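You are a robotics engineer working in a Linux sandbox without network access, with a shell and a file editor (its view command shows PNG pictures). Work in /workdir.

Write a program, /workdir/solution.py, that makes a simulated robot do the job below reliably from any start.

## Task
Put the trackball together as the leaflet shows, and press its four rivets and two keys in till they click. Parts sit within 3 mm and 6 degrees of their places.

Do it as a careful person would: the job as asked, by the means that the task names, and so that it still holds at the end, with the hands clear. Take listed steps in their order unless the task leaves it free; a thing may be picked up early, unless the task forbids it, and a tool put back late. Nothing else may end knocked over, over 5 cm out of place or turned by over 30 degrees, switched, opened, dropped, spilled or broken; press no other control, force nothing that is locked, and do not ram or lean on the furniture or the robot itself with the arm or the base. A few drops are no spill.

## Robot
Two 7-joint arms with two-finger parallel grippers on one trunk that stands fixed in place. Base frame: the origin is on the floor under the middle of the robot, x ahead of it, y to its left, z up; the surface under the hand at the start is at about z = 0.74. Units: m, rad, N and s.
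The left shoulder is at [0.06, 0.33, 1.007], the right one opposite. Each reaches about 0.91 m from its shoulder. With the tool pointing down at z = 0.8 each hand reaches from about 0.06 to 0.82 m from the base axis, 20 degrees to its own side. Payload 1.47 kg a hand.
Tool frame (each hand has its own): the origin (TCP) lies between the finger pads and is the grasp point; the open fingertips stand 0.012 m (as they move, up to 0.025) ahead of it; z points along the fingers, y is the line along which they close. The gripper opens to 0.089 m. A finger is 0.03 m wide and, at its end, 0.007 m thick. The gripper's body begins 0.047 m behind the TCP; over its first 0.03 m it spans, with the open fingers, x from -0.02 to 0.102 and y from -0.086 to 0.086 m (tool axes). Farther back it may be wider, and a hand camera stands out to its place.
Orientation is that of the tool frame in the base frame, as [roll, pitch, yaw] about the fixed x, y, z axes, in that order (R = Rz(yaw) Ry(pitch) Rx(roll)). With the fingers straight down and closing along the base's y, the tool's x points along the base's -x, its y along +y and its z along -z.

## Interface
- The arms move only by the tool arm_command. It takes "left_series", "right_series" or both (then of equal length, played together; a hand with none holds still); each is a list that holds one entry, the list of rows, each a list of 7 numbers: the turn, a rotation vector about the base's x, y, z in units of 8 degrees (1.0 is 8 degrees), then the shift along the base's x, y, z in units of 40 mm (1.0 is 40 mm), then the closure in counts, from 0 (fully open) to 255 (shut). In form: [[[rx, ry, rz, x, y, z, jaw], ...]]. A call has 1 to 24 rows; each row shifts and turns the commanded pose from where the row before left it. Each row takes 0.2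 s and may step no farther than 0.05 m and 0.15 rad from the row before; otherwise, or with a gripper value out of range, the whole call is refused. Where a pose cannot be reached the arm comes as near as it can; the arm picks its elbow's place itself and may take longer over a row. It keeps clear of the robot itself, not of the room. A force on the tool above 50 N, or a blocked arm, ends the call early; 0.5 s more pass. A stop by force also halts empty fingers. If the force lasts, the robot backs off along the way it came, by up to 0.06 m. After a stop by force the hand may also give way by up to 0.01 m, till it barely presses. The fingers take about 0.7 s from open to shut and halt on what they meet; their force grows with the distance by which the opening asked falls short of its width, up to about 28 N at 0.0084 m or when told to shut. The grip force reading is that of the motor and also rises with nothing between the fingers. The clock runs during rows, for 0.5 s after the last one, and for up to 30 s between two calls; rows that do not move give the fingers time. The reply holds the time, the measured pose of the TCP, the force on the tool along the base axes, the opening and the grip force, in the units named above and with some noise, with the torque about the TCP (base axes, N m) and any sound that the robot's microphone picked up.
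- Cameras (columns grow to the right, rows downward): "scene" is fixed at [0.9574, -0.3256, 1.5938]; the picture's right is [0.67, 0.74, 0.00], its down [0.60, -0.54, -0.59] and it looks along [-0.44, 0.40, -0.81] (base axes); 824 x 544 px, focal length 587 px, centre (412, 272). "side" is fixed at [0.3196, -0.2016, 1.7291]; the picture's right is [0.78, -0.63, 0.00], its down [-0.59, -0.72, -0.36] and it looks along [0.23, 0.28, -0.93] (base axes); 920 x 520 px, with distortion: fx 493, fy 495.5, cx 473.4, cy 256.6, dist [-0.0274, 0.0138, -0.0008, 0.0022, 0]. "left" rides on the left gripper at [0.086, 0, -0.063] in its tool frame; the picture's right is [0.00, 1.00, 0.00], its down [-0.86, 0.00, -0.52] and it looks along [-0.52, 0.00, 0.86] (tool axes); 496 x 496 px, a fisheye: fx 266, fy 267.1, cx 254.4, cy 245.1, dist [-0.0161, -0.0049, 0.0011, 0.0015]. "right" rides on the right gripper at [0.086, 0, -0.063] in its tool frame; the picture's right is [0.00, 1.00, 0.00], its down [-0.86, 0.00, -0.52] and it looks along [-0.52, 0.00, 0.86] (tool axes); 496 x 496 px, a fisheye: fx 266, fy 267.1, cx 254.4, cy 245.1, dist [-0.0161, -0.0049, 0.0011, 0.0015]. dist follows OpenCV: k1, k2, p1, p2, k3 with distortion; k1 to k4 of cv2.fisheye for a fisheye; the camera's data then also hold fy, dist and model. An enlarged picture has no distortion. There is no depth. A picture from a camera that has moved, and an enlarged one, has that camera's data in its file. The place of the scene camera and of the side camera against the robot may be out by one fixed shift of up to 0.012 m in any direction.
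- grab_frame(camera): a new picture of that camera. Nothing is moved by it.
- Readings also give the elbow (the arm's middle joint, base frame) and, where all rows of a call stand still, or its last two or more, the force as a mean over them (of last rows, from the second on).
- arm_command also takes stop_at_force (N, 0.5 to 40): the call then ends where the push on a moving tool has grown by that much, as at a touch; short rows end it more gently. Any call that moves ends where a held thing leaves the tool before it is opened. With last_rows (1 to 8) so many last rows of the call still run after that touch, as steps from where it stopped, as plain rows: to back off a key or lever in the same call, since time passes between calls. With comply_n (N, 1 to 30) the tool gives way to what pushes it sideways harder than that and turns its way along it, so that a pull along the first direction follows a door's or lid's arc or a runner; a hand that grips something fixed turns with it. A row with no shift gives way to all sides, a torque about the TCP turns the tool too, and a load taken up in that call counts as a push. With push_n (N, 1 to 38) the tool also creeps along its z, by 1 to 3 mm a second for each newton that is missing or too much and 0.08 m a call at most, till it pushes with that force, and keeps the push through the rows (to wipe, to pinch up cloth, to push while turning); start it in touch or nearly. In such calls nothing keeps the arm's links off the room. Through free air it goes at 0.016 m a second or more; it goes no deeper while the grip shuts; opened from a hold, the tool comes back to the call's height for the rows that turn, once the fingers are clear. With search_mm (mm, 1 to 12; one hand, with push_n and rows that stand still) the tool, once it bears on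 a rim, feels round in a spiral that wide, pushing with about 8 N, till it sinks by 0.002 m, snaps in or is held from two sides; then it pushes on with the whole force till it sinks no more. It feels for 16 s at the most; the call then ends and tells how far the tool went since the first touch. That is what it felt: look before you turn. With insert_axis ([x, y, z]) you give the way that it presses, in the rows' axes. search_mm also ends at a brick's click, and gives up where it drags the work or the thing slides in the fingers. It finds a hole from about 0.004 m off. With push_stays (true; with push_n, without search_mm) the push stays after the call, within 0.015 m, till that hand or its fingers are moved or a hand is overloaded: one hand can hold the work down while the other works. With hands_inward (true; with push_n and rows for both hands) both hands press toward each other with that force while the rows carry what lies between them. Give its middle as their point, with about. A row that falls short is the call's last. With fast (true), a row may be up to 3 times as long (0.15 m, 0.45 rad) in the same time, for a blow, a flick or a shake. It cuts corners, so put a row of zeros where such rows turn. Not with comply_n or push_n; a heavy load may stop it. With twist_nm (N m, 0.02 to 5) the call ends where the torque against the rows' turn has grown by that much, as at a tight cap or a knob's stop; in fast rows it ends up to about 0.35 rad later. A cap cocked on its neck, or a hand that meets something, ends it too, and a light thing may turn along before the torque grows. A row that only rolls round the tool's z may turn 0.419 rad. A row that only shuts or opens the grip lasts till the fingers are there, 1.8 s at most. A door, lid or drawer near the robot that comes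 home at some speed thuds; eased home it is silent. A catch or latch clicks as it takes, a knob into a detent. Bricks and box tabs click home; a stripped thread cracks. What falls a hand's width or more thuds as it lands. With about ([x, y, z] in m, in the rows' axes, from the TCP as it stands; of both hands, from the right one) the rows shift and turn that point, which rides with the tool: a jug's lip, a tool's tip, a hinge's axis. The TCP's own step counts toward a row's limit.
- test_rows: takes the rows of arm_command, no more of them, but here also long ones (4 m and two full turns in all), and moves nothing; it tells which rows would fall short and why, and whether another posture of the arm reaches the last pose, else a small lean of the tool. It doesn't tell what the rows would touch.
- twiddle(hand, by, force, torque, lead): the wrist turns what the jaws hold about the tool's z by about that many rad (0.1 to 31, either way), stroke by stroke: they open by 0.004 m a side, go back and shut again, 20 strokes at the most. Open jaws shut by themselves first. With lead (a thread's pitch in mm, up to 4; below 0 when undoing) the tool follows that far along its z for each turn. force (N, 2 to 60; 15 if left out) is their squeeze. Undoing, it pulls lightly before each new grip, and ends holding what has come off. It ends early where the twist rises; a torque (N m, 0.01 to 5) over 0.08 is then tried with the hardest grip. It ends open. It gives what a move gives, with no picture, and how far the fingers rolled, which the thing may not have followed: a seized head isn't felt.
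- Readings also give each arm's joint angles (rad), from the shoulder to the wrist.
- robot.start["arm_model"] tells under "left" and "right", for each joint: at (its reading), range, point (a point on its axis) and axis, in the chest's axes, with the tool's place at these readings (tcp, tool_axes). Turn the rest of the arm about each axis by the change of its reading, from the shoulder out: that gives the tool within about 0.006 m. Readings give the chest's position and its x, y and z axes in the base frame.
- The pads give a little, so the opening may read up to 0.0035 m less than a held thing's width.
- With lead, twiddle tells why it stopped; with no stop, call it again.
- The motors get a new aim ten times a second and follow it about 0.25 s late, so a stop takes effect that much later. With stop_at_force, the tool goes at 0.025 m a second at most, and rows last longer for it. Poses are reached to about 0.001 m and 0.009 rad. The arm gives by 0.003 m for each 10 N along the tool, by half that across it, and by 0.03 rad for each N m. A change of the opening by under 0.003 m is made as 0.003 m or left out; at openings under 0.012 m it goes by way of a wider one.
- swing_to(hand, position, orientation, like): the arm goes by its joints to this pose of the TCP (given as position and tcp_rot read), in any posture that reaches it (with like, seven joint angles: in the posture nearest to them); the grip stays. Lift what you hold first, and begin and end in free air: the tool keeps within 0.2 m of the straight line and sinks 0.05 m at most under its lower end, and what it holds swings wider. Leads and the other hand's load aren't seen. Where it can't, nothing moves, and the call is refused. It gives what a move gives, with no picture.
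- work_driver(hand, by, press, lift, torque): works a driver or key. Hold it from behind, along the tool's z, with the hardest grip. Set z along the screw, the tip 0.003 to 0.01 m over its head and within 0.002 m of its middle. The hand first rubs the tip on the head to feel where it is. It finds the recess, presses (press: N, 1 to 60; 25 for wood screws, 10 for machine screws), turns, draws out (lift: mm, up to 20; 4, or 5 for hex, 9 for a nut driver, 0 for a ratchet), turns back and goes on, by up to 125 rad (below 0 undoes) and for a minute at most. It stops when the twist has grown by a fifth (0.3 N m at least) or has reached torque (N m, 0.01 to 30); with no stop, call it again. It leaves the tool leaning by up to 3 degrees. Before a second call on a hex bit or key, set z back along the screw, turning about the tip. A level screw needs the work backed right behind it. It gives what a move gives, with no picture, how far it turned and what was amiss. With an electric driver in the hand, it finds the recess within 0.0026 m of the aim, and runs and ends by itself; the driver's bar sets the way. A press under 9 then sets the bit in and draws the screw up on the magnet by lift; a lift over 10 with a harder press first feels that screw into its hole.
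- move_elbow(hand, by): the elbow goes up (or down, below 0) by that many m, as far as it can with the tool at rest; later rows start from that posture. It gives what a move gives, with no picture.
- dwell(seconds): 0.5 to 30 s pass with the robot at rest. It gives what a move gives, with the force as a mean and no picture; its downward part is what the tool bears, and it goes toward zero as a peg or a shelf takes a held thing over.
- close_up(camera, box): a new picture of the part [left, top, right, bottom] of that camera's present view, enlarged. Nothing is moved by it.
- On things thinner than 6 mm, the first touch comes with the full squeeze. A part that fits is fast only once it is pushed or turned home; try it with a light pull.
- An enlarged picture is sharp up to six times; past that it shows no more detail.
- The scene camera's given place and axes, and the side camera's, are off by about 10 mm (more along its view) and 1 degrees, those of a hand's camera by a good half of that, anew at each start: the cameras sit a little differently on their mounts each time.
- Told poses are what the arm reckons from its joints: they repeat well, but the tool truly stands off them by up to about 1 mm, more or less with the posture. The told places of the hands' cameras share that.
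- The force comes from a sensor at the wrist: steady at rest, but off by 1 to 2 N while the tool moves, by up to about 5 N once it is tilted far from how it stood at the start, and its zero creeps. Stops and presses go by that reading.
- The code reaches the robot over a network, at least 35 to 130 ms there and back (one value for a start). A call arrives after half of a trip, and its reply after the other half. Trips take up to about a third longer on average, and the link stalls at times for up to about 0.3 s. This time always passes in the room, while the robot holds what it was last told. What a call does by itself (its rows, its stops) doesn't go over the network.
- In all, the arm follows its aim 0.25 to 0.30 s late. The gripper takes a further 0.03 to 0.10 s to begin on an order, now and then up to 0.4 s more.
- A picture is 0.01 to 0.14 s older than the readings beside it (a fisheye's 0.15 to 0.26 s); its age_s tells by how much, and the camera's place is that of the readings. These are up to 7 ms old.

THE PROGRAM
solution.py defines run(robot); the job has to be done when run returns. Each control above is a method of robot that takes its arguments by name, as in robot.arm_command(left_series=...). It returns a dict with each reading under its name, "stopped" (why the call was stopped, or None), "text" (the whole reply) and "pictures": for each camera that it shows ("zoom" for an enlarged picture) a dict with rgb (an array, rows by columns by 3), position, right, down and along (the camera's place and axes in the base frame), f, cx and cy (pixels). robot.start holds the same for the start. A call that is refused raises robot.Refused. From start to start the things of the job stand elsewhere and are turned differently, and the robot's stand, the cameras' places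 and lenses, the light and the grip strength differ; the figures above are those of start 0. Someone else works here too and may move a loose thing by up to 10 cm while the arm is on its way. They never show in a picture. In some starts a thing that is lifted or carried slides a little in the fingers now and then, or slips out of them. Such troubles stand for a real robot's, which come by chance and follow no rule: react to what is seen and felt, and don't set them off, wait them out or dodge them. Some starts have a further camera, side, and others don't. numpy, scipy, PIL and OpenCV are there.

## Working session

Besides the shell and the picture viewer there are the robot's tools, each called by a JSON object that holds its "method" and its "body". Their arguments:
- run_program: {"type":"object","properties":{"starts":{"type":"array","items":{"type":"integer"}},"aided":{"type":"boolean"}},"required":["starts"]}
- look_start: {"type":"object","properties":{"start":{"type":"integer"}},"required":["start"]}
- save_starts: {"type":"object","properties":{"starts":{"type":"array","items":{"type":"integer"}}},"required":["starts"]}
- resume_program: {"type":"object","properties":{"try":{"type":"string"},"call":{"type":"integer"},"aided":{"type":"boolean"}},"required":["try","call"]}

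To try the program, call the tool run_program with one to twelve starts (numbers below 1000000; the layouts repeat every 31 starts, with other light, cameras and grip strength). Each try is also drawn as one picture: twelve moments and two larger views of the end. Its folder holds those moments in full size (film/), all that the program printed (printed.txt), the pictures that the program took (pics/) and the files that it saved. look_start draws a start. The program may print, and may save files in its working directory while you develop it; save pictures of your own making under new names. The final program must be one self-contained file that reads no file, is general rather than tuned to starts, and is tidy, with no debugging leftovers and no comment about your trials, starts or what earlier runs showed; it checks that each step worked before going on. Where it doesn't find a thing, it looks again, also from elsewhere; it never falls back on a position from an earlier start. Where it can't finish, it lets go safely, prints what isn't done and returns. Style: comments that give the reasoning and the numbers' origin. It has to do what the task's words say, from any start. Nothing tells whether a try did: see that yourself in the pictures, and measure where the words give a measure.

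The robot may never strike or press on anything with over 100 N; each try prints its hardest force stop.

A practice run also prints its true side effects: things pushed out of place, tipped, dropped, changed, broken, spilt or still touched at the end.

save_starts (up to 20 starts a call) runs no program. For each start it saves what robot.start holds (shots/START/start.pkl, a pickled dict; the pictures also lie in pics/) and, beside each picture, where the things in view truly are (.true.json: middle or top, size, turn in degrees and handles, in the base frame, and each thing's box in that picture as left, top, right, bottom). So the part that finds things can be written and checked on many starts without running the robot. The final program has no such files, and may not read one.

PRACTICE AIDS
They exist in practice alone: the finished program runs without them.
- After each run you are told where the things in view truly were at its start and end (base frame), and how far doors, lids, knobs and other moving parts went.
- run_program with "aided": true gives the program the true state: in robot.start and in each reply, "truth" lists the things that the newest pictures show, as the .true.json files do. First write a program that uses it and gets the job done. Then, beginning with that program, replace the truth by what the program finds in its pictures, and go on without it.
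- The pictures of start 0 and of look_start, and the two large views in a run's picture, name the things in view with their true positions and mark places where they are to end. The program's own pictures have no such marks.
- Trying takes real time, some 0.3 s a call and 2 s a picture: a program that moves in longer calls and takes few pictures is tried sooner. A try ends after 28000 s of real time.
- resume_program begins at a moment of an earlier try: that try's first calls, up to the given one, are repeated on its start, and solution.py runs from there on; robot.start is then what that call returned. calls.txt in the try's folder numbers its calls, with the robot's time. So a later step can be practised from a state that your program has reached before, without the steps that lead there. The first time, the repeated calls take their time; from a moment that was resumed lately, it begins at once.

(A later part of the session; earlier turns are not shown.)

```bash
cd /workdir && cat src/d_arm.py src/e_sight.py src/f_hand.py
```

```text
# ----------------------------------------------------------------------------------------------
# An arm's kinematics, from the model that the robot tells.
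# ----------------------------------------------------------------------------------------------

class Arm:
    MIDDLE = np.array([0, 0.3, 0, 1.6, 0, 1.2, 0])        # elbow up, tool down in front of the shoulder

    def __init__(self, start, side):
        model = start["arm_model"][side]
        chest = pose(1000 * np.array(start["chest position"]), np.array(start["chest axes"]).T)
        self.at, self.limits = np.array(model["at"]), np.array(model["range"])
        self.points = apply(chest, 1000 * np.array(model["point"]))
        self.axes = unit(np.array(model["axis"]) @ chest[:3, :3].T)
        self.tool = chest @ pose(1000 * np.array(model["tcp"]), np.array(model["tool_axes"]).T)
        self.crosses = [np.cross(np.eye(3), a) for a in self.axes]
        self.shoulder = self.points[1]
        self.span = norm(self.points[3] - self.shoulder) + norm(self.points[4] - self.points[3])
        wrist = apply(inv(self.tool), self.points[4])
        self.wrist_back, self.wrist_aside = -wrist[2], norm(wrist[:2])

    def forward(self, q):
        """For rows of joint angles: the tool's poses, and the joints' places and axes."""
        R, t, points, axes = np.tile(np.eye(3), (len(q), 1, 1)), np.zeros((len(q), 3)), [], []
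        for j, K in enumerate(self.crosses):
            points.append(R @ self.points[j] + t)
            axes.append(R @ self.axes[j])
            a = (q[:, j] - self.at[j])[:, None, None]
            R = R @ (np.eye(3) + np.sin(a) * K + (1 - np.cos(a)) * (K @ K))
            t = points[-1] - R @ self.points[j]
        T = np.tile(np.eye(4), (len(q), 1, 1))
        T[:, :3, :3], T[:, :3, 3] = R, t
        return T @ self.tool, np.stack(points, 1), np.stack(axes, 1)

    def solve(self, T, q, rounds=50):
        """Damped least squares from each row of q. The spare freedom keeps the arm's two roll joints
        small, so the elbow stays up. Returns the angles and whether they reach T."""
        for k in range(rounds):
            now, points, axes = self.forward(q)
            error = np.c_[(T[..., :3, 3] - now[:, :3, 3]) / 300,
                          Rotation.from_matrix(T[..., :3, :3] @ now[:, :3, :3].transpose(0, 2, 1)).as_rotvec()]
            J = np.concatenate([np.cross(axes, now[:, None, :3, 3] - points) / 300, axes], 2)
            pull = -q * [0, 0, 0.2, 0, 0.1, 0, 0] * (k < rounds - 20)
            wish = error - np.einsum("nji,nj->ni", J, pull)
            step = pull + (J @ np.linalg.solve(J.transpose(0, 2, 1) @ J + 1e-3 * np.eye(6), wish[..., None]))[..., 0]
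            q = q + step * np.minimum(1, 0.3 / np.maximum(np.abs(step).max(1, keepdims=True), 1e-9))
            q = np.clip(q, self.limits[:, 0] + 0.06, self.limits[:, 1] - 0.06)
        return q, norm(error, axis=1) < 2e-3

    def postures(self, T, now):
        """The sound postures that reach T, the nearest to the present one first."""
        seeds = np.tile(self.MIDDLE, (6, 1))
        seeds[:, 6] = np.linspace(-2.6, 2.6, 6)
        q, reached = self.solve(T, np.vstack([now, seeds]))
        q = q[reached & (np.abs(q[:, 2]) < 1.6) & (np.abs(q[:, 4]) < 2.2)]
        return q[np.argsort(np.abs(q - now).max(1) + 3 * np.abs(q[:, 2]) + np.abs(q[:, 4]))]

    def spare_reach(self, T):
        """How much farther (mm) the arm could stretch at these tool poses. The wrist's middle lies
        beside the tool's axis, and the last joint can turn it toward the shoulder."""
        back = T[..., :3, 3] - self.wrist_back * T[..., :3, 2] - self.shoulder
        along = (back * T[..., :3, 2]).sum(-1)
        aside = np.sqrt(np.maximum((back * back).sum(-1) - along ** 2, 0))
        return self.span - np.hypot(along, aside - self.wrist_aside)


# ----------------------------------------------------------------------------------------------
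# Seeing: a known shape is first searched for over many poses, then fitted to the pictures' edges.
# ----------------------------------------------------------------------------------------------

class View:
    """An enlarged picture, the pose T of its camera, and the solids that stand in the way."""

    def __init__(self, picture, T, gain, screens=()):
        self.rgb, self.T, self.gain, self.screens = picture["rgb"], T, gain, list(screens)
        self.f, self.middle = picture["f"], np.array([picture["cx"], picture["cy"]]) - 0.5

    @property
    def eye(self):
        return self.T[:3, 3]

    def project(self, points):
        local = (points - self.eye) @ self.T[:3, :3]
        return local[..., :2] / np.maximum(local[..., 2:], 1.0) * self.f + self.middle

    def shows(self, points, screens=()):
        u = self.project(points)
        seen = (u > 2).all(1) & (u < np.array(self.rgb.shape[1::-1]) - 3).all(1)
        for solid, T in self.screens + list(screens):
            if seen.any():
                seen[seen] = ~solid.blocks(apply(inv(T), self.eye), apply(inv(T), points[seen]))
        return seen

    def sample(self, u, blur):
        """Balanced colours at the pixels u (rows, columns, 2), smoothed over `blur` pixels."""
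        image = cv2.GaussianBlur(self.rgb, (0, 0), max(blur, 0.6)).astype(np.float32)
        return cv2.remap(image, u.astype(np.float32), None, cv2.INTER_LINEAR, None, cv2.BORDER_REPLICATE) * self.gain

    def edges_near(self, points, across, reach):
        """The colour steps on a line through each point: their offsets (mm) and strengths (0 to 1)."""
        u = self.project(points)
        sideways = self.project(points + across) - u
        along = self.project(points + 0.4 * unit(np.cross(across, points - self.eye))) - u
        scale = np.median(norm(sideways, axis=1))
        step = max(0.7 / scale, reach / 14)
        offsets = np.arange(-16, 17) * step
        lines = u[:, None] + offsets[:, None] * sideways[:, None]
        colours = self.sample(np.vstack([lines + k * along[:, None] for k in (-1, 0, 1)]), 0.7 * step * scale)
        colours = colours.reshape(3, len(u), -1, 3).mean(0)
        slope = norm(colours[:, 2:] - colours[:, :-2], axis=2)
        before, here, after = slope[:, :-2], slope[:, 1:-1], slope[:, 2:]
        between = np.clip(0.5 * (after - before) / np.maximum(2 * here - after - before, 1e-6), -0.5, 0.5)
        contrast = here / (colours[:, 2:-2].mean(2) + 15)
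        # A step of an eighth of the brightness counts half; grain and the board's texture stay well below it.
        return offsets[2:-2] + between * step, ((here > before) & (here >= after)) / (1 + (0.12 / (contrast + 1e-6)) ** 2)

    def visible_outline(self, solid, T, screens):
        points, across = solid.outline(apply(inv(T), self.eye))
        points, across = apply(T, points), across @ T[:3, :3].T
        seen = self.shows(points, screens)
        return points[seen], across[seen]

    def plan_view(self, centre, half, step, hidden=()):
        """The picture laid onto the level plane through `centre` (rows along x, columns along y, 2 x half
        of each), and where it counts: inside the picture, clear of the fingers and the `hidden` solids."""
        plane = centre + step * np.stack(np.meshgrid(*(np.arange(-n, n) for n in half), [0], indexing="ij"), -1)[:, :, 0]
        u = self.project(plane).astype(np.float32)
        clear = np.ones(self.rgb.shape[:2], np.uint8)
        for solid, T in self.screens + list(hidden):
            for hull in solid.hulls:
                corners = np.clip(self.project(apply(T, hull)), -3e4, 3e4).astype(np.int32)
                cv2.fillConvexPoly(clear, cv2.convexHull(corners), 0)
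        clear = cv2.erode(cv2.remap(clear, u, None, cv2.INTER_NEAREST), np.ones((3, 3)))
        return self.sample(u, 0.5 * step * self.f / norm(centre - self.eye)), clear > 0


def firmness(shift_mm, turn_degrees):
    """A prior's weight for these expected errors along and about the axes. In a fit, each of some
    hundred edge points weighs 1 per mm squared, and together they are good to about 0.05 mm."""
    return np.diag(0.4 / np.r_[np.broadcast_to(shift_mm, 3), np.radians(np.broadcast_to(turn_degrees, 3))]) ** 2


def fit(solid, T, views, reaches, screens=(), prior=None):
    """The pose near T at which the solid's edges lie on the pictures' edges, looked for within each
    of the `reaches` (mm) in turn. Every nearby colour step pulls, and the pull narrows, so that a
    shadow beside the true edge loses out. A prior is a pose and a 6 x 6 weight for gap_between()."""
    hold = 0.05 * np.diag([1, 1, 1] + [solid.radius ** 2] * 3)
    for reach in reaches:
        found = []
        for view in views:
            points, across = view.visible_outline(solid, T, screens)
            if len(points):
                found.append((np.c_[across, np.cross(points - T[:3, 3], across)], *view.edges_near(points, across, reach)))
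        if not found:
            break
        J, offsets, strengths = (np.vstack(column) for column in zip(*found))
        wish, weight = (gap_between(T, prior[0]), prior[1]) if prior else (np.zeros(6), 0 * hold)
        step = np.zeros(6)
        for width in reach * np.array([0.5, 0.5, 0.4, 0.4, 0.3, 0.3, 0.25, 0.25]):
            pull = strengths * np.exp(-0.5 * ((offsets - (J @ step)[:, None]) / width) ** 2)
            total = pull.sum(1) + 1e-9
            trust = total / (total + 0.3)
            step = np.linalg.solve(J.T @ (J * trust[:, None]) + hold + weight,
                                   J.T @ (trust * (pull * offsets).sum(1) / total) + weight @ wish)
        T = nudge(T, step)
    return T


def support(solid, T, view, tolerance, screens=()):
    """The share of the solid's visible edge points that have a colour step within the tolerance (mm),
    and the number of these points."""
    points, across = view.visible_outline(solid, T, screens)
    if not len(points):
        return 0.0, 0
    offsets, strengths = view.edges_near(points, across, 3 * tolerance)
    return (strengths * np.exp(-0.5 * (offsets / tolerance) ** 2)).max(1).mean(), len(points)


SIGHTS, BINS = spread(160), 8


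@functools.cache
def template(solid, sight):
    """A fixed number of edge points and of face points, as seen from one of the SIGHTS."""
    eye, count = 400 * SIGHTS[sight], int(40 + 1.5 * solid.radius)
    points, across = solid.outline(eye)
    faces, colours, facing = solid.surface(eye)
    some = np.linspace(0, len(points) - 1, count).astype(int)
    others = np.searchsorted(np.cumsum(facing) / facing.sum(), (np.arange(count) + 0.5) / count)
    return points[some], across[some], faces[others], colours[others]


def gradients(plan):
    """How clear an edge there is at each pixel (0 to 1), and twice the direction across it."""
    gx, gy = cv2.Sobel(plan, -1, 0, 1) / 4, cv2.Sobel(plan, -1, 1, 0) / 4
    xx, yy, xy = (gx * gx).sum(2), (gy * gy).sum(2), (gx * gy).sum(2)
    contrast = np.hypot(xx - yy, 2 * xy) / (plan.mean(2) + 15) ** 2
    return contrast / (contrast + 0.15 ** 2), np.arctan2(2 * xy, xx - yy)


def edge_maps(plan):
    """For each of BINS directions, how clear an edge runs across that direction at or beside a pixel."""
    strength, heading = gradients(plan)
    return [cv2.dilate(strength * np.maximum(np.cos(heading - 2 * np.pi * k / BINS), 0), np.ones((3, 3)))
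            for k in range(BINS)]


def colour_maps(rgb):
    """How well balanced pixels go with each of the COLOURS (0 to 1). The bounds lie between the values
    measured on the parts and those on the board (0, 0.12, 0.22), the mat and the table."""
    def ramp(value, low, high):
        return np.clip((value - low) / (high - low), 0, 1)

    r, g, b = np.moveaxis(np.log(rgb + 8), -1, 0)
    light, red, yellow = np.log((rgb.mean(-1) + 8) / (BOARD_RGB.mean() + 8)), r - g, g - b
    plain = ramp(np.abs(red), 0.2, 0.07) * ramp(np.abs(yellow), 0.24, 0.1)
    maps = {None: 0.5 + 0 * light,
            "black": ramp(light, -0.45, -1.0) * ramp(np.abs(red), 0.45, 0.25) * ramp(np.abs(yellow), 0.6, 0.35),
            "white": plain * ramp(light, -0.8, -0.2), "steel": plain, "grey": plain * ramp(light, 0.1, -0.2),
            "orange": ramp(red, 0.18, 0.35) * ramp(yellow, 0.2, 0.4), "red": ramp(red, 0.15, 0.35),
            "green": ramp(red, -0.05, -0.25) * ramp(yellow, 0.0, 0.2), "blue": ramp(yellow, -0.1, -0.3),
            "yellow": ramp(yellow, 0.5, 1.0) * ramp(red, 0.4, 0.25)}
    return [maps[colour] for colour in COLOURS]


def tint(solid, T, view, screens=()):
    """The share of the solid's visible surface that has its colours. A small patch of another colour,
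    such as a switch's button, counts more than its size: it tells which way round the part lies."""
    points, colours, facing = solid.surface(apply(inv(T), view.eye))
    seen = view.shows(apply(T, points), screens)
    if not seen.any():
        return 0.0
    maps = np.array(colour_maps(view.sample(view.project(apply(T, points[seen]))[None], 1.0)[0]))
    colours, facing = colours[seen], facing[seen]
    return np.average(maps[colours, np.arange(len(colours))], weights=facing / np.bincount(colours, facing)[colours] ** 0.7)


def search(solid, poses, views, centre, reach, step, tinted=True):
    """Tries each of the poses (given about x = y = 0) at every second pixel within `reach` mm of the
    centre. Returns the poses at their best places and their scores, the best first. On a level
    plane a sideways shift of the solid is the same shift of its picture, which makes this quick."""
    count = int(reach / (2 * step))
    border, side = int(2.2 * solid.radius / step), 2 * count + 1
    poses = shift(centre[0], centre[1]) @ poses
    turned, total = poses[:, :3, :3].transpose(0, 2, 1), 0
    for view in views:
        plan, clear = view.plan_view(centre + step * (X + Y), [2 * count + border + 1] * 2, step)
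        maps = (255 * np.where(clear, edge_maps(plan) + (colour_maps(plan) if tinted else []), 0.2)).astype(np.uint8)
        phases = np.array([[maps[:, a::2, b::2] for b in (0, 1)] for a in (0, 1)])
        windows = np.lib.stride_tricks.sliding_window_view(phases, (side, side), axis=(3, 4))
        sights = (np.einsum("nij,nj->ni", turned, view.eye - poses[:, :3, 3]) @ SIGHTS.T).argmax(1)
        used, which = np.unique(sights, return_inverse=True)
        points, across, faces, colours = (np.array(a)[which] for a in zip(*(template(solid, k) for k in used)))
        across = across @ turned
        bins = np.round(np.arctan2(across[..., 1], across[..., 0]) / np.pi * BINS).astype(int) % BINS
        score = np.float32(1 / len(views))
        for local, layers in [(points, bins), (faces, BINS + colours)][:1 + tinted]:
            ray = apply(poses, local) - view.eye
            on_plane = view.eye[:2] + ray[..., :2] * (centre[2] - view.eye[2]) / ray[..., 2:]
            cells = np.clip(np.round((on_plane - centre[:2]) / step).astype(int) + border, 0, 2 * border)
            summed = np.zeros((len(poses), side, side), np.uint16)
            for layer, i, j in zip(layers.T, *cells.T):
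                summed += windows[i % 2, j % 2, layer, i // 2, j // 2]
            score = score * summed / np.float32(255 * layers.shape[1])
        total = total + score.reshape(len(poses), -1)
    poses[:, :2, 3] += 2 * step * (np.c_[np.divmod(total.argmax(1), side)] - count)
    order = np.argsort(-total.max(1))
    return poses[order], total.max(1)[order]


# ----------------------------------------------------------------------------------------------
# A hand: its readings, moves and camera, all in the kit's frame.
# ----------------------------------------------------------------------------------------------

class Trouble(Exception):
    """A step that did not work."""


class Refusal(Trouble):
    """A call that the robot did not take; nothing has moved."""


# The opening (mm) that the fingers take at a closure, as measured with nothing between them.
CLOSURES = [255, 245, 235, 225, 215, 200, 175, 150, 100, 50, 0]
OPENINGS = [0.0, 3.9, 7.6, 10.9, 14.0, 19.0, 28.0, 36.7, 54.0, 72.0, 88.8]
CAMERA = np.array([86.0, 0.0, -63.0])


def camera_pose(picture):
    axes = np.c_[picture["right"], picture["down"], picture["along"]]
    return pose(1000 * np.array(picture["position"]), Rotation.from_matrix(axes).as_matrix())


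def viewpoint(eye, aim, heading, off=15):
    """The tool's pose that puts its camera at `eye`, on the side `heading` (degrees about z), and
    sees `aim` at `off` degrees from the tool's z. The fingers begin to hide things at about 43."""
    sight = unit(np.array(aim, float) - eye)
    y = unit(np.cross(sight, turn(Z, heading)[:3, 0]))
    R = np.c_[np.cross(y, sight), y, sight] @ turn(Y, off)[:3, :3]
    return pose(eye - R @ CAMERA, R)


class Hand:
    def __init__(self, robot, side, readings):
        self.robot, self.side, self.readings = robot, side, readings
        self.sign = 1 if side == "left" else -1
        self.arm = Arm(robot.start, side)
        self.base = np.eye(4)                     # the robot's base in the kit's frame, as this arm reckons it
        self.mount = np.eye(4)                    # the true camera in the frame of the told one
        self.gain = np.ones(3, np.float32)
        self.closure = 0
        self.load, self.grip, self.width = None, None, 0    # the part held, the tool in its frame, its width
        self.sounds = []                          # what was heard during this hand's calls
        self.lens = robot.start["pictures"][side]
        self.told_camera = inv(self.tool) @ camera_pose(self.lens)

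    @property
    def tool(self):
        R = Rotation.from_euler("xyz", self.readings[self.side + "_tcp_rot"]).as_matrix()
        return self.base @ pose(1000 * np.array(self.readings[self.side + "_position"]), R)

    @property
    def held(self):
        """The pose of the part in the fingers."""
        return self.tool @ inv(self.grip)

    @property
    def joints(self):
        return np.array(self.readings[self.side + "_joint angles"])

    @property
    def gap(self):
        return 1000 * self.readings[self.side + "_finger_gap"]

    def call(self, control, **arguments):
        try:
            reply = getattr(self.robot, control)(**arguments)
        except self.robot.Refused as refusal:
            raise Refusal(f"the {self.side} hand's {control} was refused: {refusal}")
        self.readings.update({name: value for name, value in reply.items() if name != "pictures"})
        self.sounds += [reply["heard"]] if reply.get("heard") else []
        return reply

    def postures(self, T):
        return self.arm.postures(inv(self.base) @ T, self.joints)

    def spare_reach(self, T):
        return self.arm.spare_reach(inv(self.base) @ T)

    def swing(self, posture, T=None, splits=4):
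        """By the joints to the posture, and there to the pose T. A way that is refused, as a long one
        with a load often is, is gone in halves, and a short one by rows."""
        goal = self.arm.forward(posture[None])[0][0] if T is None else inv(self.base) @ T
        try:
            reply = self.call("swing_to", hand=self.side, position=(goal[:3, 3] / 1000).tolist(), like=posture.tolist(),
                              orientation=Rotation.from_matrix(goal[:3, :3]).as_euler("xyz").tolist())
        except Refusal:
            if splits:
                self.swing((self.joints + posture) / 2, None, splits - 1)
                return self.swing(posture, T, splits - 1)
            reply = self.move(self.base @ goal)
        if reply["stopped"] or norm((self.tool - self.base @ goal)[:3, 3]) > 20:
            raise Trouble(f"the {self.side} arm did not get there ({reply['stopped'] or 'it fell short'})")

    def rows(self, path, speed):
        """Rows that lead from where the tool is through the poses of the path at `speed` mm/s."""
        rows, R = [], self.base[:3, :3].T
        for A, B in zip([self.tool] + path, path):
            step = gap_between(A, B)
            count = int(max(norm(step[:3]) / (0.2 * speed), norm(step[3:]) / 0.12)) + 1
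            rows += [(np.r_[np.degrees(R @ step[3:]) / 8, R @ step[:3] / 40] / count).tolist() + [self.closure]] * count
        return rows

    def play(self, rows, **options):
        for k in range(0, len(rows), 24):
            reply = self.call("arm_command", **{self.side + "_series": [rows[k:k + 24]]}, **options)
            if reply["stopped"]:
                break
        return reply

    def move(self, *path, speed=120, **options):
        return self.play(self.rows(list(path), speed), **options)

    def set_opening(self, opening):
        self.closure = int(round(np.interp(opening, OPENINGS, CLOSURES)))
        return self.play([[0] * 6 + [self.closure]])

    def settle(self, seconds=0.5):
        """A picture is up to 0.26 s older than the pose told with it, so the arm must have come to rest."""
        self.call("dwell", seconds=seconds)

    def enlarge(self, low, high):
        """A close-up of the part low..high of the image plane at distance 1. It spans its box's
        corners with the fisheye's bend taken out, so the box is inscribed in these corners."""
        corners = np.array([low, (low[0], high[1]), (high[0], low[1]), high])
        aside = norm(corners, axis=1, keepdims=True) + 1e-9
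        bearing = np.arctan(aside)
        bent = bearing * (1 + np.polyval(np.r_[self.lens["dist"][::-1], 0], bearing ** 2))
        u = corners / aside * bent * self.lens["f"] + [self.lens["cx"], self.lens["cy"]]
        frame = np.r_[np.floor([u[:2, 0].max(), u[::2, 1].max()]), np.ceil([u[2:, 0].min(), u[1::2, 1].min()])]
        frame = np.clip(frame, 0, len(self.lens["rgb"])).astype(int).tolist()
        return self.call("close_up", camera=self.side, box=frame)["pictures"]["zoom"]

    def look(self, points, tile=2.0):
        """A view that takes in the points, pieced together from close-ups `tile` wide at most. One
        0.3 wide is enlarged six times, the most that is sharp."""
        local = apply(inv(self.tool @ self.told_camera @ self.mount), points)
        flat = np.clip(local[:, :2] / np.maximum(local[:, 2:], 1), -0.95, 0.95)
        counts = np.ceil(np.ptp(flat, axis=0) / tile + 1e-6).astype(int)
        width = max((np.ptp(flat, axis=0) / counts).max(), 0.3)
        low = np.clip((flat.min(0) + flat.max(0) - counts * width) / 2, -1, 1 - counts * width)
        size = len(self.lens["rgb"])
        f, rgb = size / width, np.zeros((*(counts[::-1] * size), 3), np.float32)
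        for cell in np.ndindex(*counts):
            piece = self.enlarge(low + width * (np.array(cell) - 0.02), low + width * (np.array(cell) + 1.02))
            scale = piece["f"] / f
            origin = np.array([piece["cx"], piece["cy"]]) - 0.5 + piece["f"] * low + scale / 2
            layer = cv2.warpAffine(np.dstack([piece["rgb"], np.ones((size, size))]).astype(np.float32),
                                   np.c_[scale * np.eye(2), origin], rgb.shape[1::-1], None,
                                   cv2.INTER_CUBIC | cv2.WARP_INVERSE_MAP)
            # Each close-up is exposed anew; where it overlaps the ones before, it is matched to them.
            inside = np.abs(layer[..., 3] - 1) < 0.01
            shared = inside & rgb.any(2)
            exposure = rgb[shared].mean() / layer[shared, :3].mean() if shared.any() else 1.0
            own = np.zeros_like(inside)
            own[cell[1] * size:, cell[0] * size:][:size, :size] = True
            fill = inside & (own | ~shared)
            rgb[fill] = exposure * layer[fill, :3]
        rgb = np.clip(rgb + 0.5, 0, 255).astype(np.uint8)
        told = camera_pose(piece)
        view = View({"rgb": rgb, "f": f, "cx": -f * low[0], "cy": -f * low[1]}, self.base @ told @ self.mount,
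                    self.gain, [(gripper(round(self.gap * 2) / 2), self.tool)])
        view.told = told
        return view
```

```bash
cd /workdir && cat src/g_find.py
```

```text
# ----------------------------------------------------------------------------------------------
# Finding the loose parts, however they lie.
# ----------------------------------------------------------------------------------------------

class Kind:
    """A sort of part. `cues` are the colours that give it away and `grain` the mm to a pixel at which it is
    searched for; `ups` the directions of its own frame that may point up when it lies about; `twins` the
    turns that leave it the same; `drops` the heights over its seat from which it may be let go."""

    def __init__(self, name, solid, count, cues, grain, ups, yaws, twins, drops):
        self.name, self.solid, self.count, self.grain = name, solid, count, grain
        self.cues, self.twins, self.drops = [COLOURS.index(colour) for colour in cues], np.array(twins), drops
        self.size = np.ptp(solid.hull, axis=0).max() / 2
        self.poses = np.array([turn(Z, yaw) @ self.lying(up) for up in ups for yaw in np.arange(yaws) * 360 / yaws])

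    def lying(self, up):
        """The pose in which it rests on the plane z = 0, over the origin, with `up` pointing up."""
        T = pose(R=Rotation.align_vectors([Z], [unit(np.array(up, float))])[0].as_matrix())
        hull = apply(T, self.solid.hull)
        return shift(*-hull.mean(0)[:2], -hull[:, 2].min()) @ T

    def squared(self, T):
        """The same pose with a round part's free spin set so that its y is level."""
        if self.solid is BALL:
            return pose(T[:3, 3])
        if len(self.twins) > 2:
            axis = Z if self.solid is RIVET else X
            return min((T @ turn(axis, a) for a in range(180)), key=lambda spun: abs(spun[2, 1]))
        return T


class Thing:
    def __init__(self, solid, T, kind=None, quality=1.0):
        self.solid, self.T, self.kind, self.quality = solid, T, kind, quality
        self.seat = None                          # where it has been put, once that is done
        self.inspected = False                    # whether it has been looked at from all round

    @property
    def middle(self):
        return apply(self.T, (self.solid.hull.min(0) + self.solid.hull.max(0)) / 2)


def solids(things):
    return [(thing.solid, thing.T) for thing in things]


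def screens_of(things):
    """The solids that may hide a part. The board is sunk a little, or it would hide the lower edges of what lies on it."""
    return [(solid, shift(z=-2) @ T if solid is BOARD else T) for solid, T in solids(things)]


# Flat on any face, or leaning by 22 or 45 degrees on the board's edge or on something else.
ANY_UP = [up for up in itertools.product((-1, -0.4, 0, 0.4, 1), repeat=3) if max(np.abs(up)) == 1]
HALF_UPS = [up for up in ANY_UP if up[:2] >= (0, 0)]               # for parts alike after half a turn
ROUND_UPS = [(np.sin(a), 0, np.cos(a)) for a in np.radians(np.arange(0, 181, 15))]
TILTED_UPS = [Z] + [turn(Z, a)[:3, :3] @ (0.18, 0, 1) for a in range(0, 360, 60)]
ROLLER_UPS = [(np.sin(a), 0, np.cos(a)) for a in np.radians([-90, -40, -27, -16, -7, 0, 7, 16, 27, 40, 90])]
SAME, HALF_TURNS = [np.eye(4)], [np.eye(4), turn(Z, 180)]
ROLLS, SPINS = ([turn(axis, a) for a in range(0, 360, 15)] for axis in (X, Z))
# In the order in which they are looked for: what is found no longer misleads the search for the rest.
# A part is let go no higher than where its seat's walls already guide it.
KINDS = {kind.name: kind for kind in (
    Kind("ball", BALL, 1, ["yellow"], 1.5, [Z], 1, [S @ turn(Y, a) for S in SPINS for a in range(-45, 46, 15)], [0]),
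    Kind("cover", COVER, 1, ["blue"], 1.8, TILTED_UPS, 90, SAME, [0, 10, 13, 16, 19]),
    Kind("switch", SWITCH, 2, ["orange"], 0.9, HALF_UPS, 24, HALF_TURNS, [0, 2, 4]),
    Kind("encoder", ENCODER, 2, ["black", "steel"], 1.0, ROLLER_UPS, 36, ROLLS, [0, 1.2, 2.4]),
    Kind("sensor", SENSOR, 2, ["black", "green"], 1.0, ANY_UP, 24, SAME, [0, 2]),
    Kind("rivet", RIVET, 4, ["black"], 0.8, ROUND_UPS, 24, SPINS, [3, 5, 7]),
    Kind("idler", IDLER, 1, ["steel"], 1.0, ROLLER_UPS[5:], 36, [H @ R for H in HALF_TURNS for R in ROLLS], [0, 1.2, 2.4]),
    Kind("key", KEY, 2, ["white"], 1.0, HALF_UPS, 30, HALF_TURNS, [3, 6]))}


# True parts match by 0.5 to 0.9 (a white key on the white table least), other things by less than 0.4.
PLAUSIBLE, SURE, GOOD = 0.42, 0.52, 0.68


def likely_places(kind, views, hidden, centre, half):
    """Places within `half` of the centre where all views show the kind's colours amid edges of every
    direction (which the long edges of board and mat lack), the likeliest first."""
    step, total, count = 1.5, 0, 0
    cells, blur = (np.array(half) / step).astype(int), 0.5 * kind.size / step
    for view in views:
        plan, clear = view.plan_view(centre, cells, step, hidden)
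        strength, heading = gradients(plan)
        maps = colour_maps(plan)
        edges, along, across, *cues = (cv2.GaussianBlur(np.float32(layer * clear), (0, 0), blur) for layer in (
            strength, strength * np.cos(heading), strength * np.sin(heading), *(maps[k] for k in kind.cues)))
        share = cv2.GaussianBlur(np.float32(clear), (0, 0), blur) ** 2
        cue = np.maximum(edges - np.hypot(along, across), 0) * np.prod(cues, 0) ** (1 / len(cues))
        total, count = total + share * np.log(cue + 1e-4), count + share
    score = np.exp((total + 0.3 * np.log(1e-4)) / (count + 0.3))
    peaks = np.argwhere((score == cv2.dilate(score, np.ones((int(2 * blur) * 2 + 1,) * 2))) & (score > 1e-3))
    peaks = peaks[np.argsort(-score[tuple(peaks.T)])]
    return centre + step * np.pad(peaks - cells, ((0, 0), (0, 1)))


def ground_levels(place, radius, things):
    """The heights of the surfaces on which something at this place may rest."""
    spots = place * (1, 1, 0) + radius * spread(60) * (1, 1, 0)
    heights = np.arange(TABLE_Z, 60)
    columns = spots[:, None] + heights[:, None] * Z
    filled = np.min([thing.solid.distance(apply(inv(thing.T), columns)) for thing in things], 0) <= 0
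    levels, counts = np.unique(np.where(filled, heights, TABLE_Z).max(1), return_counts=True)
    base = 0.0 if BOARD.distance(place * (1, 1, 0)) <= 0 else TABLE_Z
    return sorted({base, *levels[counts >= 9]})


def overlap(solid, T, things):
    """How deep (mm) the solid at T would stick in the things or the table."""
    points = apply(T, solid.face[:, :3])
    depths = [-thing.solid.distance(apply(inv(thing.T), points)).min() for thing in things]
    return max(depths + [TABLE_Z - points[:, 2].min()])


def match(solid, T, views, screens):
    """How well the solid at T explains the views (0 to 1): its edges are there and it has its colours."""
    edges, counts = np.array([support(solid, T, view, 0.8, screens) for view in views]).T
    colours = [tint(solid, T, view, screens) for view in views]
    return np.average(edges * np.sqrt(colours), weights=counts + 1e-9)


def unlike(solid, T, poses):
    """How far (mm) the solid at each of the poses sticks out of the solid at T."""
    return solid.distance(apply(inv(T) @ poses, solid.hull)).max(-1)


def examine(kind, place, views, others):
    """The best match for a part of the kind near the place, and its pose."""
    levels = ground_levels(place, min(kind.size, 20), others)
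    if kind.solid is COVER and norm(place[:2]) < 140:
        levels = [0, 12, RIM_Z, 34, 44, 54]          # it may rest on the housing's wall or posts, or half on them
    place = place * (1, 1, 0) + (np.mean(levels) + 0.5 * min(kind.size, 30)) * Z
    probes, screens = square(place, 0.5 * kind.size), screens_of(others)
    views = sorted(views, key=lambda view: (-view.shows(probes, screens).sum(), norm(view.eye - place)))
    views = [view for view in views[:4] if view.shows(probes).any()]
    if not views:
        return 0.0, pose(place)

    def tried(T):
        T = fit(kind.solid, T, views, kind.grain * np.array([2.5, 2, 1.5, 1.2]), screens)
        # What is mostly hidden in every view could be anything.
        shown = max(view.shows(apply(T, kind.solid.face[::7, :3]), screens).mean() for view in views)
        return match(kind.solid, T, views, screens) * (overlap(kind.solid, T, others) < 3) * min(shown / 0.7, 1), T

    poses = np.vstack([shift(z=height) @ kind.poses for height in levels])
    poses = search(kind.solid, poses, views, place, 6 + 0.5 * kind.size, kind.grain)[0][:200]
    results = [tried(poses[0])]
    while len(results) < 4 and PLAUSIBLE / 2 < max(quality for quality, _ in results) < GOOD:
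        poses = poses[np.minimum(unlike(kind.solid, results[-1][1], poses), unlike(kind.solid, poses[0], poses)) > 3]
        if not len(poses):
            break
        results.append(tried(poses[0]))
    quality, T = max(results, key=lambda result: result[0])
    if quality > PLAUSIBLE / 2:
        # With its main body in the same place but turned end for end, a part can look much the same.
        body = pose(kind.solid.bodies[0][0].T[:3, 3])
        flips = [T @ body @ turn(axis, 180) @ inv(body) for axis in (X, Z)]
        results += [tried(flip) for flip in flips if unlike(kind.solid, T, flip) > 2]
    return max(results, key=lambda result: result[0])


def find(kind, count, views, others, centre, half):
    """Up to `count` parts of the kind within `half` of the centre, beside the known other things.
    It looks on the open ground first, then also on the fixtures and the cover and in the housing."""
    found, tried = [], []
    for bare in ([BOARD], [BOARD, FIXTURES, HOUSING, COVER]):
        hidden = solids(thing for thing in others if thing.solid not in bare)
        places = list(likely_places(kind, views, hidden, centre, half))
        if kind.solid is COVER and COVER in bare:
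            places.insert(0, np.zeros(3))
        for place in [p for p in places if all(norm(p - other) > 4 for other in tried)][:count + 9]:
            sure = [thing for thing in found if thing.quality > SURE]
            if len(sure) >= count:
                return sure
            if all(norm((thing.middle - place)[:2]) > kind.size for thing in sure):
                tried.append(place)
                quality, T = examine(kind, place, views, others + sure)
                if PLAUSIBLE < quality < GOOD:
                    # The place was but a guess; a second search, centred on what was found, may do better.
                    again = examine(kind, Thing(kind.solid, T).middle, views, others + sure)
                    quality, T = max((quality, T), again, key=lambda result: result[0])
                rivals, found = found + [Thing(kind.solid, kind.squared(T), kind, quality)], []
                for thing in sorted(rivals, key=lambda thing: -thing.quality):
                    if thing.quality > PLAUSIBLE and overlap(kind.solid, thing.T, found) < 3:
                        found.append(thing)
    return found[:count]


def square(centre, half):
    return np.array(centre, float) + half * np.array([(a, b, 0) for a in (-1, 1) for b in (-1, 1)])


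def balance(view):
    """Sets the view's gain so that the board, the commonest thing in it, has its true colour."""
    spots = np.array([(x, y, 0) for x in range(-170, 121, 10) for y in range(-315, 316, 10)], float)
    spots = spots[view.shows(spots, [(HOUSING, np.eye(4))])]
    colours = view.sample(view.project(spots)[None], 1.5)[0] / view.gain
    view.gain = np.float32(BOARD_RGB / np.median(colours, 0))
    return view.gain


def find_tray(views):
    """The tray, if it stands off the board's left end, where the hands have to keep off it."""
    centre, turns = np.array([100.0, 430, 30]), np.array([shift(z=TABLE_Z) @ turn(Z, a) for a in range(-44, 45, 2)])
    views = [view for view in views if view.shows(square(centre, 60)).sum() >= 2]
    if not views:
        return []
    T = search(TRAY, turns, views, centre, 90, 2.5, tinted=False)[0][0]
    T = fit(TRAY, T, views, (6, 4, 3), (), (T, firmness((5, 5, 0.1), (0.1, 0.1, 2))))
    return [Thing(TRAY, T)] if max(support(TRAY, T, view, 1.5)[0] for view in views) > 0.5 else []


def find_leaflet(views):
    """The leaflet stands behind the board. Its foot throws a thin dark line as long as it is wide."""
    step, cells, total, count = 1.5, np.array([70, 260]), 0, 1e-3
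    centre = np.array([BOARD.hull[:, 0].max() + 8 + step * cells[0], 0, TABLE_Z])
    for view in views:
        plan, clear = view.plan_view(centre, cells, step)
        dip = cv2.morphologyEx(np.log(plan.mean(2) + 15), cv2.MORPH_BLACKHAT, np.ones((7, 1)))
        total, count = total + clear * np.minimum(dip, 0.4), count + clear
    best = (0.0, None)
    for yaw in np.arange(-25, 25.1, 0.25):
        line = np.zeros((141, 301), np.float32)
        foot = apply(turn(Z, yaw), np.linspace(-210, 210, 281)[:, None] * Y)[:, :2] / step + (70, 150)
        line[tuple(np.round(foot).astype(int).T)] = 1 / len(foot)
        darkness = cv2.filter2D(np.float32(total / count), -1, line, borderType=cv2.BORDER_CONSTANT)
        place = step * (np.array(np.unravel_index(darkness.argmax(), darkness.shape)) - cells)
        best = max(best, (darkness.max(), pose(centre) @ shift(*place) @ turn(Z, yaw)), key=lambda result: result[0])
    return [Thing(LEAFLET, best[1])] if best[0] > 0.12 else []
```

```bash
cd /workdir && cat src/h_plan.py
```

```text
# ----------------------------------------------------------------------------------------------
# Planning: ways to grip each part, and which of them fit where it lies and where it is to go.
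# ----------------------------------------------------------------------------------------------

# One finger's collision points, from the middle of its pad's tip edge: first the pad's corners.
FINGER = np.array([(x, y, z) for x in (-15, 15) for y in (0, 7) for z in (0, -PAD_LENGTH)]
                  + [(x, 13, z) for x in (-11, 11) for z in (-9, -PAD_LENGTH)]
                  + [(x, y, 0) for x in np.linspace(-15, 15, 16) for y in (0, 3.5, 7)]
                  + [(x, y, z) for x in (-15, 15) for y in (0, 7) for z in np.arange(-2, -PAD_LENGTH, -2.5)]
                  + [(x, 7, -4.5) for x in np.linspace(-12, 12, 7)]
                  + [(x, 13, -9) for x in np.linspace(-11, 11, 9)]
                  + [(x, 13, z) for x in (-11, 0, 11) for z in np.arange(-13, -PAD_LENGTH, -4)]
                  + [(x, 0, z) for x in (-8, 0, 8) for z in (-6, -13, -21, -29)], np.float32)
CORNERS = 12
# Balls (x, y, z, r) round the gripper's body, the box on its one side, the camera and the wrist.
BODY = np.array([(4, y, z, 29) for y in (-30, 0, 30) for z in (-70, -100)]
                + [(0, y, -140, 43) for y in (-16, 16)] + [(0, 0, z, 52) for z in (-185, -235)]
                + [(-40, 0, z, 23) for z in (-85, -105)] + [(92, 0, -74, 30), (60, 0, -105, 26)], np.float32)
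FOREARM_R, BERTH = 60.0, 20.0                     # a swinging arm keeps this berth from everything
PLAY = 4.5                                        # by how much the open jaws are wider than the part
BACK_OFF = 60.0                                   # from here the camera sees the part past the fingertips
LEAST_CLEARANCE = 0.25                            # a last resort: the hand is placed to about 0.5 mm
CRUISE_Z = 150.0                                  # a swing may sink by 50, and a part hangs 35 under the tips


def finger_points(gaps, count=None):
    """Both fingers' points in the tool's frame, for each of the openings."""
    points = FINGER[:count] + np.stack([0 * gaps, gaps / 2, tip_of(gaps)], -1)[:, None].astype(np.float32)
    return np.concatenate([points, points * np.float32([1, -1, 1])], 1)


def body_balls(gaps):
    """The BODY and the links, which run from each finger's root to a knuckle 60 to 86 mm out."""
    root = np.stack([0 * gaps, gaps / 2 + 6, tip_of(gaps) - 44, 0 * gaps + 16], -1)[:, None]
    knuckle = np.stack([0 * gaps, 44 + 0.3 * gaps, 0 * gaps - 55, 0 * gaps + 20], -1)[:, None]
    links = root + np.array([0, 0.33, 0.67, 1])[:, None] * (knuckle - root)
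    return np.concatenate([np.tile(BODY, (len(gaps), 1, 1)), links, links * (1, -1, 1, 1)], 1)


def distance_to(things, points, within):
    """The points' distances from the table, the wall and the things; exact where it is less than `within`."""
    result = np.minimum(points[..., 2] - TABLE_Z, points[..., 1] - WALL_Y)
    for thing in things:
        local = apply(inv(thing.T), points)
        near = ((local > thing.solid.hull.min(0) - within) & (local < thing.solid.hull.max(0) + within)).all(-1)
        result[near] = np.minimum(result[near], thing.solid.distance(local[near]))
    return result


def arm_room(hand, postures, things, gap):
    """For each of the postures, the room (mm) round the forearm and that round the hand with what it holds."""
    tools, joints, _ = hand.arm.forward(postures)
    elbow, wrist = np.split(apply(hand.base, joints[:, [3, 5]]), 2, 1)
    forearm = elbow + np.linspace(0, 1, 6)[:, None] * (wrist - elbow)
    balls = np.vstack([body_balls(np.array([gap]))[0], [(0, 0, 10, 25 + gap / 2)]])
    if hand.load:
        balls = np.vstack([balls, np.pad(apply(inv(hand.grip), hand.load.solid.hull), ((0, 0), (0, 1)))])
    return (distance_to(things, forearm, 100).min(1) - FOREARM_R,
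            (distance_to(things, apply(hand.base @ tools, balls[:, :3]), 100) - balls[:, 3]).min(1))


class Room:
    """The free space round a place, on a 1 mm grid. Whatever lies under a thing counts as filled, so
    a hand that has room can always go straight up."""
    AMPLE, HALF, TOP = 5, 100, 100

    def __init__(self, things, centre):
        self.things, self.low = things, np.r_[np.round(centre[:2]) - self.HALF, TABLE_Z - 2]
        shape = np.array([2 * self.HALF, 2 * self.HALF, self.TOP])
        field = np.tile(np.minimum(np.arange(self.TOP) - 2, self.AMPLE).astype(np.float32), (*shape[:2], 1))
        for thing in things:
            for (body, holes), hull in zip(thing.solid.bodies, thing.solid.hulls):
                corners = apply(thing.T, hull) - self.low
                first = np.maximum(corners.min(0) - self.AMPLE, 0).astype(int)
                last = np.minimum(corners.max(0) + self.AMPLE + 2, shape).astype(int)
                for x in range(first[0], last[0] if (last > first).all() else 0, 16):
                    block = np.s_[x:min(x + 16, last[0]), first[1]:last[1], first[2]:last[2]]
                    local = apply(inv(thing.T), np.moveaxis(np.mgrid[block], 0, -1) + self.low)
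                    distance = np.max([body.distance(local)] + [-hole.distance(local) for hole in holes], 0)
                    field[block] = np.minimum(field[block], distance)
        self.field = np.minimum.accumulate(field[..., ::-1], 2)[..., ::-1]

    def clearance(self, tools, gaps):
        """The least room (mm, AMPLE at most) round the hand at each of the tool poses. The quick
        tests come first, and weed out most poses."""
        result = np.full(len(tools), float(self.AMPLE))
        for test in ("corners", "body", "fingers"):
            left = np.nonzero(result > 0)[0]
            for some in np.split(left, range(500, len(left), 500)):
                if test == "body":
                    balls = body_balls(gaps[some])
                    room = distance_to(self.things, apply(tools[some], balls[..., :3]), 60) - balls[..., 3]
                else:
                    cells = apply(tools[some], finger_points(gaps[some], CORNERS if test == "corners" else None)) - self.low
                    room = map_coordinates(self.field, np.moveaxis(cells, -1, 0), order=1, mode="nearest")
                result[some] = np.minimum(result[some], room.min(1))
        return result


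class Grips:
    """Poses of the tool in a part's frame, the part's width between the pads, and how poor each hold is."""

    def __init__(self, entries):
        self.T, self.width, self.cost = (np.array(column) for column in zip(*entries))


def patch(x, z):
    """Points 1 mm apart over the ranges x and z of the plane midway between the pads."""
    return np.array([(a, 0, b) for a in np.linspace(*x, int(x[1] - x[0]) + 1) for b in np.linspace(*z, int(z[1] - z[0]) + 1)])


def pinch(solid, frame, width, contact, cost=0.0, pitches=range(0, 360, 15)):
    """Grips that close along the frame's y on the `contact` points, with the tool pitched about y
    and the pads set deeper or aside. A hold is better the farther inside the pads' edges the contact
    lies, and the wider it is spread against turning."""
    entries = []
    for pitch in pitches:
        x, _, z = apply(turn(Y, -pitch), contact).T
        for depth in [d for d in (3.5, 5, 7, 10, 14, 19) if d < np.ptp(z) + 8]:
            for aside in x[z < z.min() + depth].mean() + np.arange(-12, 13, 2):
                inside = np.minimum(z.min() + depth - z, 15 - np.abs(x - aside))
                if inside.max() >= 2.9:
                    breadth = np.sqrt(x[inside > 0.5].var() + z[inside > 0.5].var())
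                    entries.append((frame @ turn(Y, pitch) @ shift(aside, 0, z.min() + depth - tip_of(width)), width,
                                    cost + 8 / min(inside.max(), 9) + 4 / (min(breadth, 6) + 1)))
    # The fingers must meet the part on the contact alone, and pass it on their way in.
    tools, fits = np.array([entry[0] for entry in entries]), True
    for gap, back, least in [(width + 0.6, 0, 0.1)] + [(width + PLAY, back, 1.0) for back in (0, 7, 15)]:
        fits &= solid.distance(apply(tools @ shift(z=-back), finger_points(np.array([gap]))[0])).min(1) > least
    return [entry for entry, good in zip(entries, fits) if good]


def both_ways(entries):
    """Each grip also with the camera on the other side."""
    return entries + [(T @ turn(Z, 180), width, cost) for T, width, cost in entries]


def cover_grips():
    """The cover is too wide for the jaws. They take the bridge between the key holes, each pad with one
    corner in a hole, or else reach through the ball's hole and pinch from there to an outer wall."""
    entries = []
    for pitch, depth in itertools.product(range(-50, 51, 10), (4.5, 6, 8)):
        slope = np.radians(max(abs(pitch), 1))
        # Where the top of the cover cuts the pad, measured level from the pad's lowest corner.
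        short, long = depth * np.tan(slope), min(depth / np.tan(slope), 30 / np.cos(slope) - depth * np.tan(slope))
        half, side = (short + long) / 2, 1 if pitch >= 0 else -1
        dipped = shift(side * (long - short) / 2, 0, COVER_HEIGHT - depth) @ turn(Y, 180 + pitch) @ shift(15 * side)
        cost = 2 + 8 / depth
        if half < 9.6:
            entries.append((shift(-51) @ dipped @ shift(z=-tip_of(29.8)), 29.8, cost))
        for yaw, wall in ((0, 79), (90, 81), (180, 71), (270, 65)):
            rim = np.sqrt(27.5 ** 2 - half ** 2)
            entries.append((BALL_XY @ turn(Z, yaw) @ shift(y=(wall + rim) / 2) @ dipped @ shift(z=-tip_of(wall - rim)),
                            wall - rim, cost))
    return both_ways(entries)


@functools.cache
def grips_of(name):
    solid, across_x = KINDS[name].solid, turn(Z, 90)
    if name in ("encoder", "idler"):
        # A roller is best held by its ends: it cannot roll away, and the jaws centre it lengthwise.
        end = 24.0 if name == "encoder" else 17.1
        disc = patch((-7, 7), (-7, 7))
        entries = both_ways(pinch(solid, shift((end - 17.1) / 2) @ across_x, end + 17.1, disc[norm(disc, axis=1) < 7.5], pitches=[180]))
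        entries += pinch(solid, np.eye(4), 16, np.vstack([patch((-17, -12), (0, 0)), patch((12, 17), (0, 0))]), 4, range(120, 241, 15))
        if name == "encoder":
            entries += pinch(solid, np.eye(4), 26, patch((22, 24), (0, 0)), 6, range(105, 256, 15))
    elif name == "sensor":
        entries = both_ways(pinch(solid, across_x, 22, np.vstack([patch((0, 0), (-9, 16)), patch((-5, 5), (-16, -9))]))
                            + pinch(solid, shift(y=-2), 5.6, patch((-7, 7), (4.5, 14.5)), 1)
                            + pinch(solid, np.eye(4), 10, patch((-11, 11), (-16, -9)), 1))
    elif name == "switch":
        entries = (pinch(solid, np.eye(4), 12, patch((-10, 10), (-10, 6))) + pinch(solid, across_x, 20, patch((-6, 6), (-10, 6)))
                   + both_ways(pinch(solid, shift(z=-2) @ turn(X, 90), 16, patch((4, 10), (-6, 6)), 3)))
    elif name == "key":
        entries = pinch(solid, np.eye(4), 28, patch((-18, 18), (3, 5))) + pinch(solid, across_x, 36, patch((-14, 14), (3, 5)))
    elif name == "rivet":
        # It is put in by its head; by its stem or its ends it can be got out of a tight place.
        entries = (pinch(solid, np.eye(4), 14, patch((0, 0), (3.5, 11)), pitches=range(0, 360, 10))
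                   + pinch(solid, np.eye(4), 5.9, patch((0, 0), (-8, 3)), 3, range(-90, 91, 15))
                   + both_ways(pinch(solid, turn(X, 90), 23, patch((0, 0), (0, 0)), 3, [270])))
    elif name == "ball":
        entries = pinch(solid, np.eye(4), 2 * BALL_R, patch((0, 0), (0, 0)), pitches=[180])
    else:
        entries = cover_grips()
    return Grips(entries)


def raised(T, height=CRUISE_Z):
    """The tool's pose moved straight up or down till its fingertips are at the height."""
    return shift(z=height - apply(T, 25 * Z)[2]) @ T


class Site:
    """A part's possible poses at one place, and the cost [hand, grip, pose] of holding it so:
    for little room, a leaning tool and a stretched arm; infinite where it cannot be done."""

    def __init__(self, hands, room, grips, poses, taking, extra=0.0):
        self.hands, self.room, self.poses, self.taking, self.postures = hands, room, poses, taking, {}
        self.tools = poses[None].astype(np.float32) @ grips.T[:, None].astype(np.float32)
        lean = angle(self.tools[..., :3, 2], -Z)
        spare = np.array([hand.spare_reach(self.tools) for hand in hands])
        wanted = (lean < 68) & (spare.max(0) > 8)
        if not taking:
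            # The open jaws leave straight up, so they have to stand level.
            wanted &= np.abs(self.tools[..., 2, 1]) < 0.2
        tools, width = self.tools[wanted], np.broadcast_to(grips.width[:, None], wanted.shape)[wanted]
        least = room.clearance(tools, width)
        for back in (0, 12, 30, BACK_OFF) if taking else (0,):
            free = least > LEAST_CLEARANCE
            least[free] = np.minimum(least[free], room.clearance(tools[free] @ shift(z=-back), width[free] + PLAY))
        clearance = np.zeros(wanted.shape)
        clearance[wanted] = least
        self.cost = np.where((clearance > LEAST_CLEARANCE) & (spare > 8),
                             extra + 3 / np.maximum(clearance, 0.1) + (lean / 40) ** 2 + 25 / np.maximum(spare, 1), np.inf)

    def only(self, k):
        """The site with its k-th pose alone."""
        site = copy.copy(self)
        site.poses, site.tools, site.cost, site.postures = self.poses[k:k + 1], self.tools[:, k:k + 1], self.cost[..., k:k + 1], {}
        return site

    def below(self, limits):
        """The site without the holds that cost more than their grips' limits."""
        site = copy.copy(self)
        site.cost = np.where(self.cost < limits[:, None], self.cost, np.inf)
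        return site

    def confirm(self, h, g, k):
        """Whether the arm has a posture for this; if not, all holds with the same turn are struck out."""
        hand, tool = self.hands[h], self.tools[g, k].astype(float)
        if (h, g, k) not in self.postures:
            self.postures[h, g, k] = descent(hand, tool, BACK_OFF * self.taking, self.room.things)
        if self.postures[h, g, k] is None:
            self.cost[h][np.abs(self.tools - self.tools[g, k])[..., :3, :3].max((2, 3)) < 0.05] = np.inf
        return self.postures[h, g, k] is not None


def descent(hand, tool, back, things):
    """The arm's posture at cruising height from which it can come straight down, and then by `back`
    along the tool, to this pose, with its joints well off their stops and the arm in the free."""
    path = inv(hand.base) @ np.array([tool, tool @ shift(z=-back), raised(tool @ shift(z=-back))])
    for posture in hand.postures(tool)[:2]:
        q, reached = hand.arm.solve(path, np.tile(posture, (3, 1)), 25)
        forearm, body = arm_room(hand, q, things, 60.0)
        off_stops = np.minimum(q - hand.arm.limits[:, 0], hand.arm.limits[:, 1] - q).min()
        if reached.all() and off_stops > 0.12 and np.ptp(q, axis=0).max() < 0.9 and min(*forearm, body[2]) > BERTH:
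            return q[2]
    return None


class Hold:
    """One choice out of a Site."""

    def __init__(self, site, grips, h, g, k):
        self.hand, self.pose, self.posture = site.hands[h], site.poses[k], site.postures[h, g, k]
        self.grip, self.width, self.room = grips.T[g], grips.width[g], site.room
        self.tool, self.cost = site.tools[g, k].astype(float), site.cost[h, g, k] + grips.cost[g] / 2


def choose(grips, *sites):
    """The cheapest hand and grip that serve at all the sites, as one Hold for each; or None."""
    while True:
        total = grips.cost + sum(site.cost.min(2) for site in sites)
        h, g = np.unravel_index(total.argmin(), total.shape)
        if np.isinf(total[h, g]):
            return None
        picks = [site.cost[h, g].argmin() for site in sites]
        if all(site.confirm(h, g, k) for site, k in zip(sites, picks)):
            return [Hold(site, grips, h, g, k) for site, k in zip(sites, picks)]


def lying_site(hands, room, grips, part, slant=0):
    """With a slant of 1 or -1 the jaws come down askew by up to 12 degrees, which gains 50 mm of reach,
    and the part turns into line as they shut."""
    askew = copy.copy(grips)
    askew.T = np.array([T @ shift(z=tip_of(width) - 3) @ turn(X, slant * min(12, 230 / width)) @ shift(z=3 - tip_of(width))
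                        for T, width in zip(grips.T, grips.width)])
    touching = part.solid.distance(apply(askew.T, finger_points(grips.width + PLAY))).min(1) < 0.6 * abs(slant)
    return Site(hands, room, askew, part.T @ part.kind.twins, True, np.where(touching, np.inf, 0)[:, None])


def seat_site(hands, room, grips, kind, seat):
    poses = np.vstack([shift(z=drop) @ seat @ kind.twins for drop in kind.drops])
    return Site(hands, room, grips, poses, False, 0.3 * np.repeat(kind.drops, len(kind.twins)))


# What points up when a part is laid down to be taken for its seat: its top, unless told here. An encoder
# leans by 7 degrees on its wheel. A rivet rests on its head's rim and its tip, which lifts the head by 17.
READY = {"rivet": (1, 0, 0.31), "encoder": (0.12, 0, 1)}
# Other stable ways to lie, for a part that cannot be turned so far in one go. A key leans on its flange.
BETWEEN = {"rivet": [X], "key": [(1, 0, 0.27), (0, 1, 0.27)], "switch": [X, Y], "sensor": [Y]}


def free_spots(part, others):
    """A few places on the board with room round them, at its near edge and on the part's side if may be."""
    spots = np.array([(x, y, 0) for x in range(-145, 100, 15) for y in range(-285, 290, 15)], float)
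    room = distance_to([thing for thing in others if thing.solid is not BOARD], spots + 90 * Z, 200)
    for thing in others:
        if thing.solid is not BOARD:
            room = np.minimum(room, thing.solid.distance(apply(inv(thing.T), spots + 5 * Z)))
    merit = np.minimum(room - part.kind.size, 50) - 0.06 * norm(spots - (-130, 0.6 * part.middle[1], 0), axis=1)
    merit[BOARD.distance(spots + np.sign(spots) * 0.6 * part.kind.size) > 0] = -np.inf
    for _ in range(4):
        spot = spots[merit.argmax()]
        merit[norm(spots - spot, axis=1) < 70] = -np.inf
        yield spot


def plan_rest(hands, grips, part, others, source, goal):
    """Holds for laying the part down so that it can then be taken for the goal, or failing that, so that it
    can then be laid down that way. Without a goal, for laying it anywhere else."""
    kind = part.kind
    for spot in free_spots(part, others):
        if goal is None and norm((spot - part.middle)[:2]) < 60:
            continue
        room, target = Room(others, spot), goal
        for ups in ([READY.get(kind.name, Z)], [part.T[2, :3]] + BETWEEN.get(kind.name, [])):
            poses = np.array([pose(spot) @ turn(Z, yaw) @ kind.lying(up) for up in ups for yaw in range(0, 360, 15)])
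            poses = poses[distance_to(others, apply(shift(z=6) @ poses, part.solid.face[::5, :3]), 10).min(1) > 4]
            if not len(poses):
                break
            rest = Site(hands, room, grips, poses, True)
            first, second = ((grips.cost[:, None] + site.cost.min(2)[..., None] + rest.cost).min((0, 1))
                             for site in (source, target or source))
            for k in [k for k in np.argsort(first + second)[:8] if np.isfinite(first + second)[k]]:
                holds = choose(grips, source, rest.only(k))
                if holds and (target is None or choose(grips, rest.only(k), target)):
                    return holds
            if target:
                rest.cost, target = rest.cost + second, rest
    return None
```

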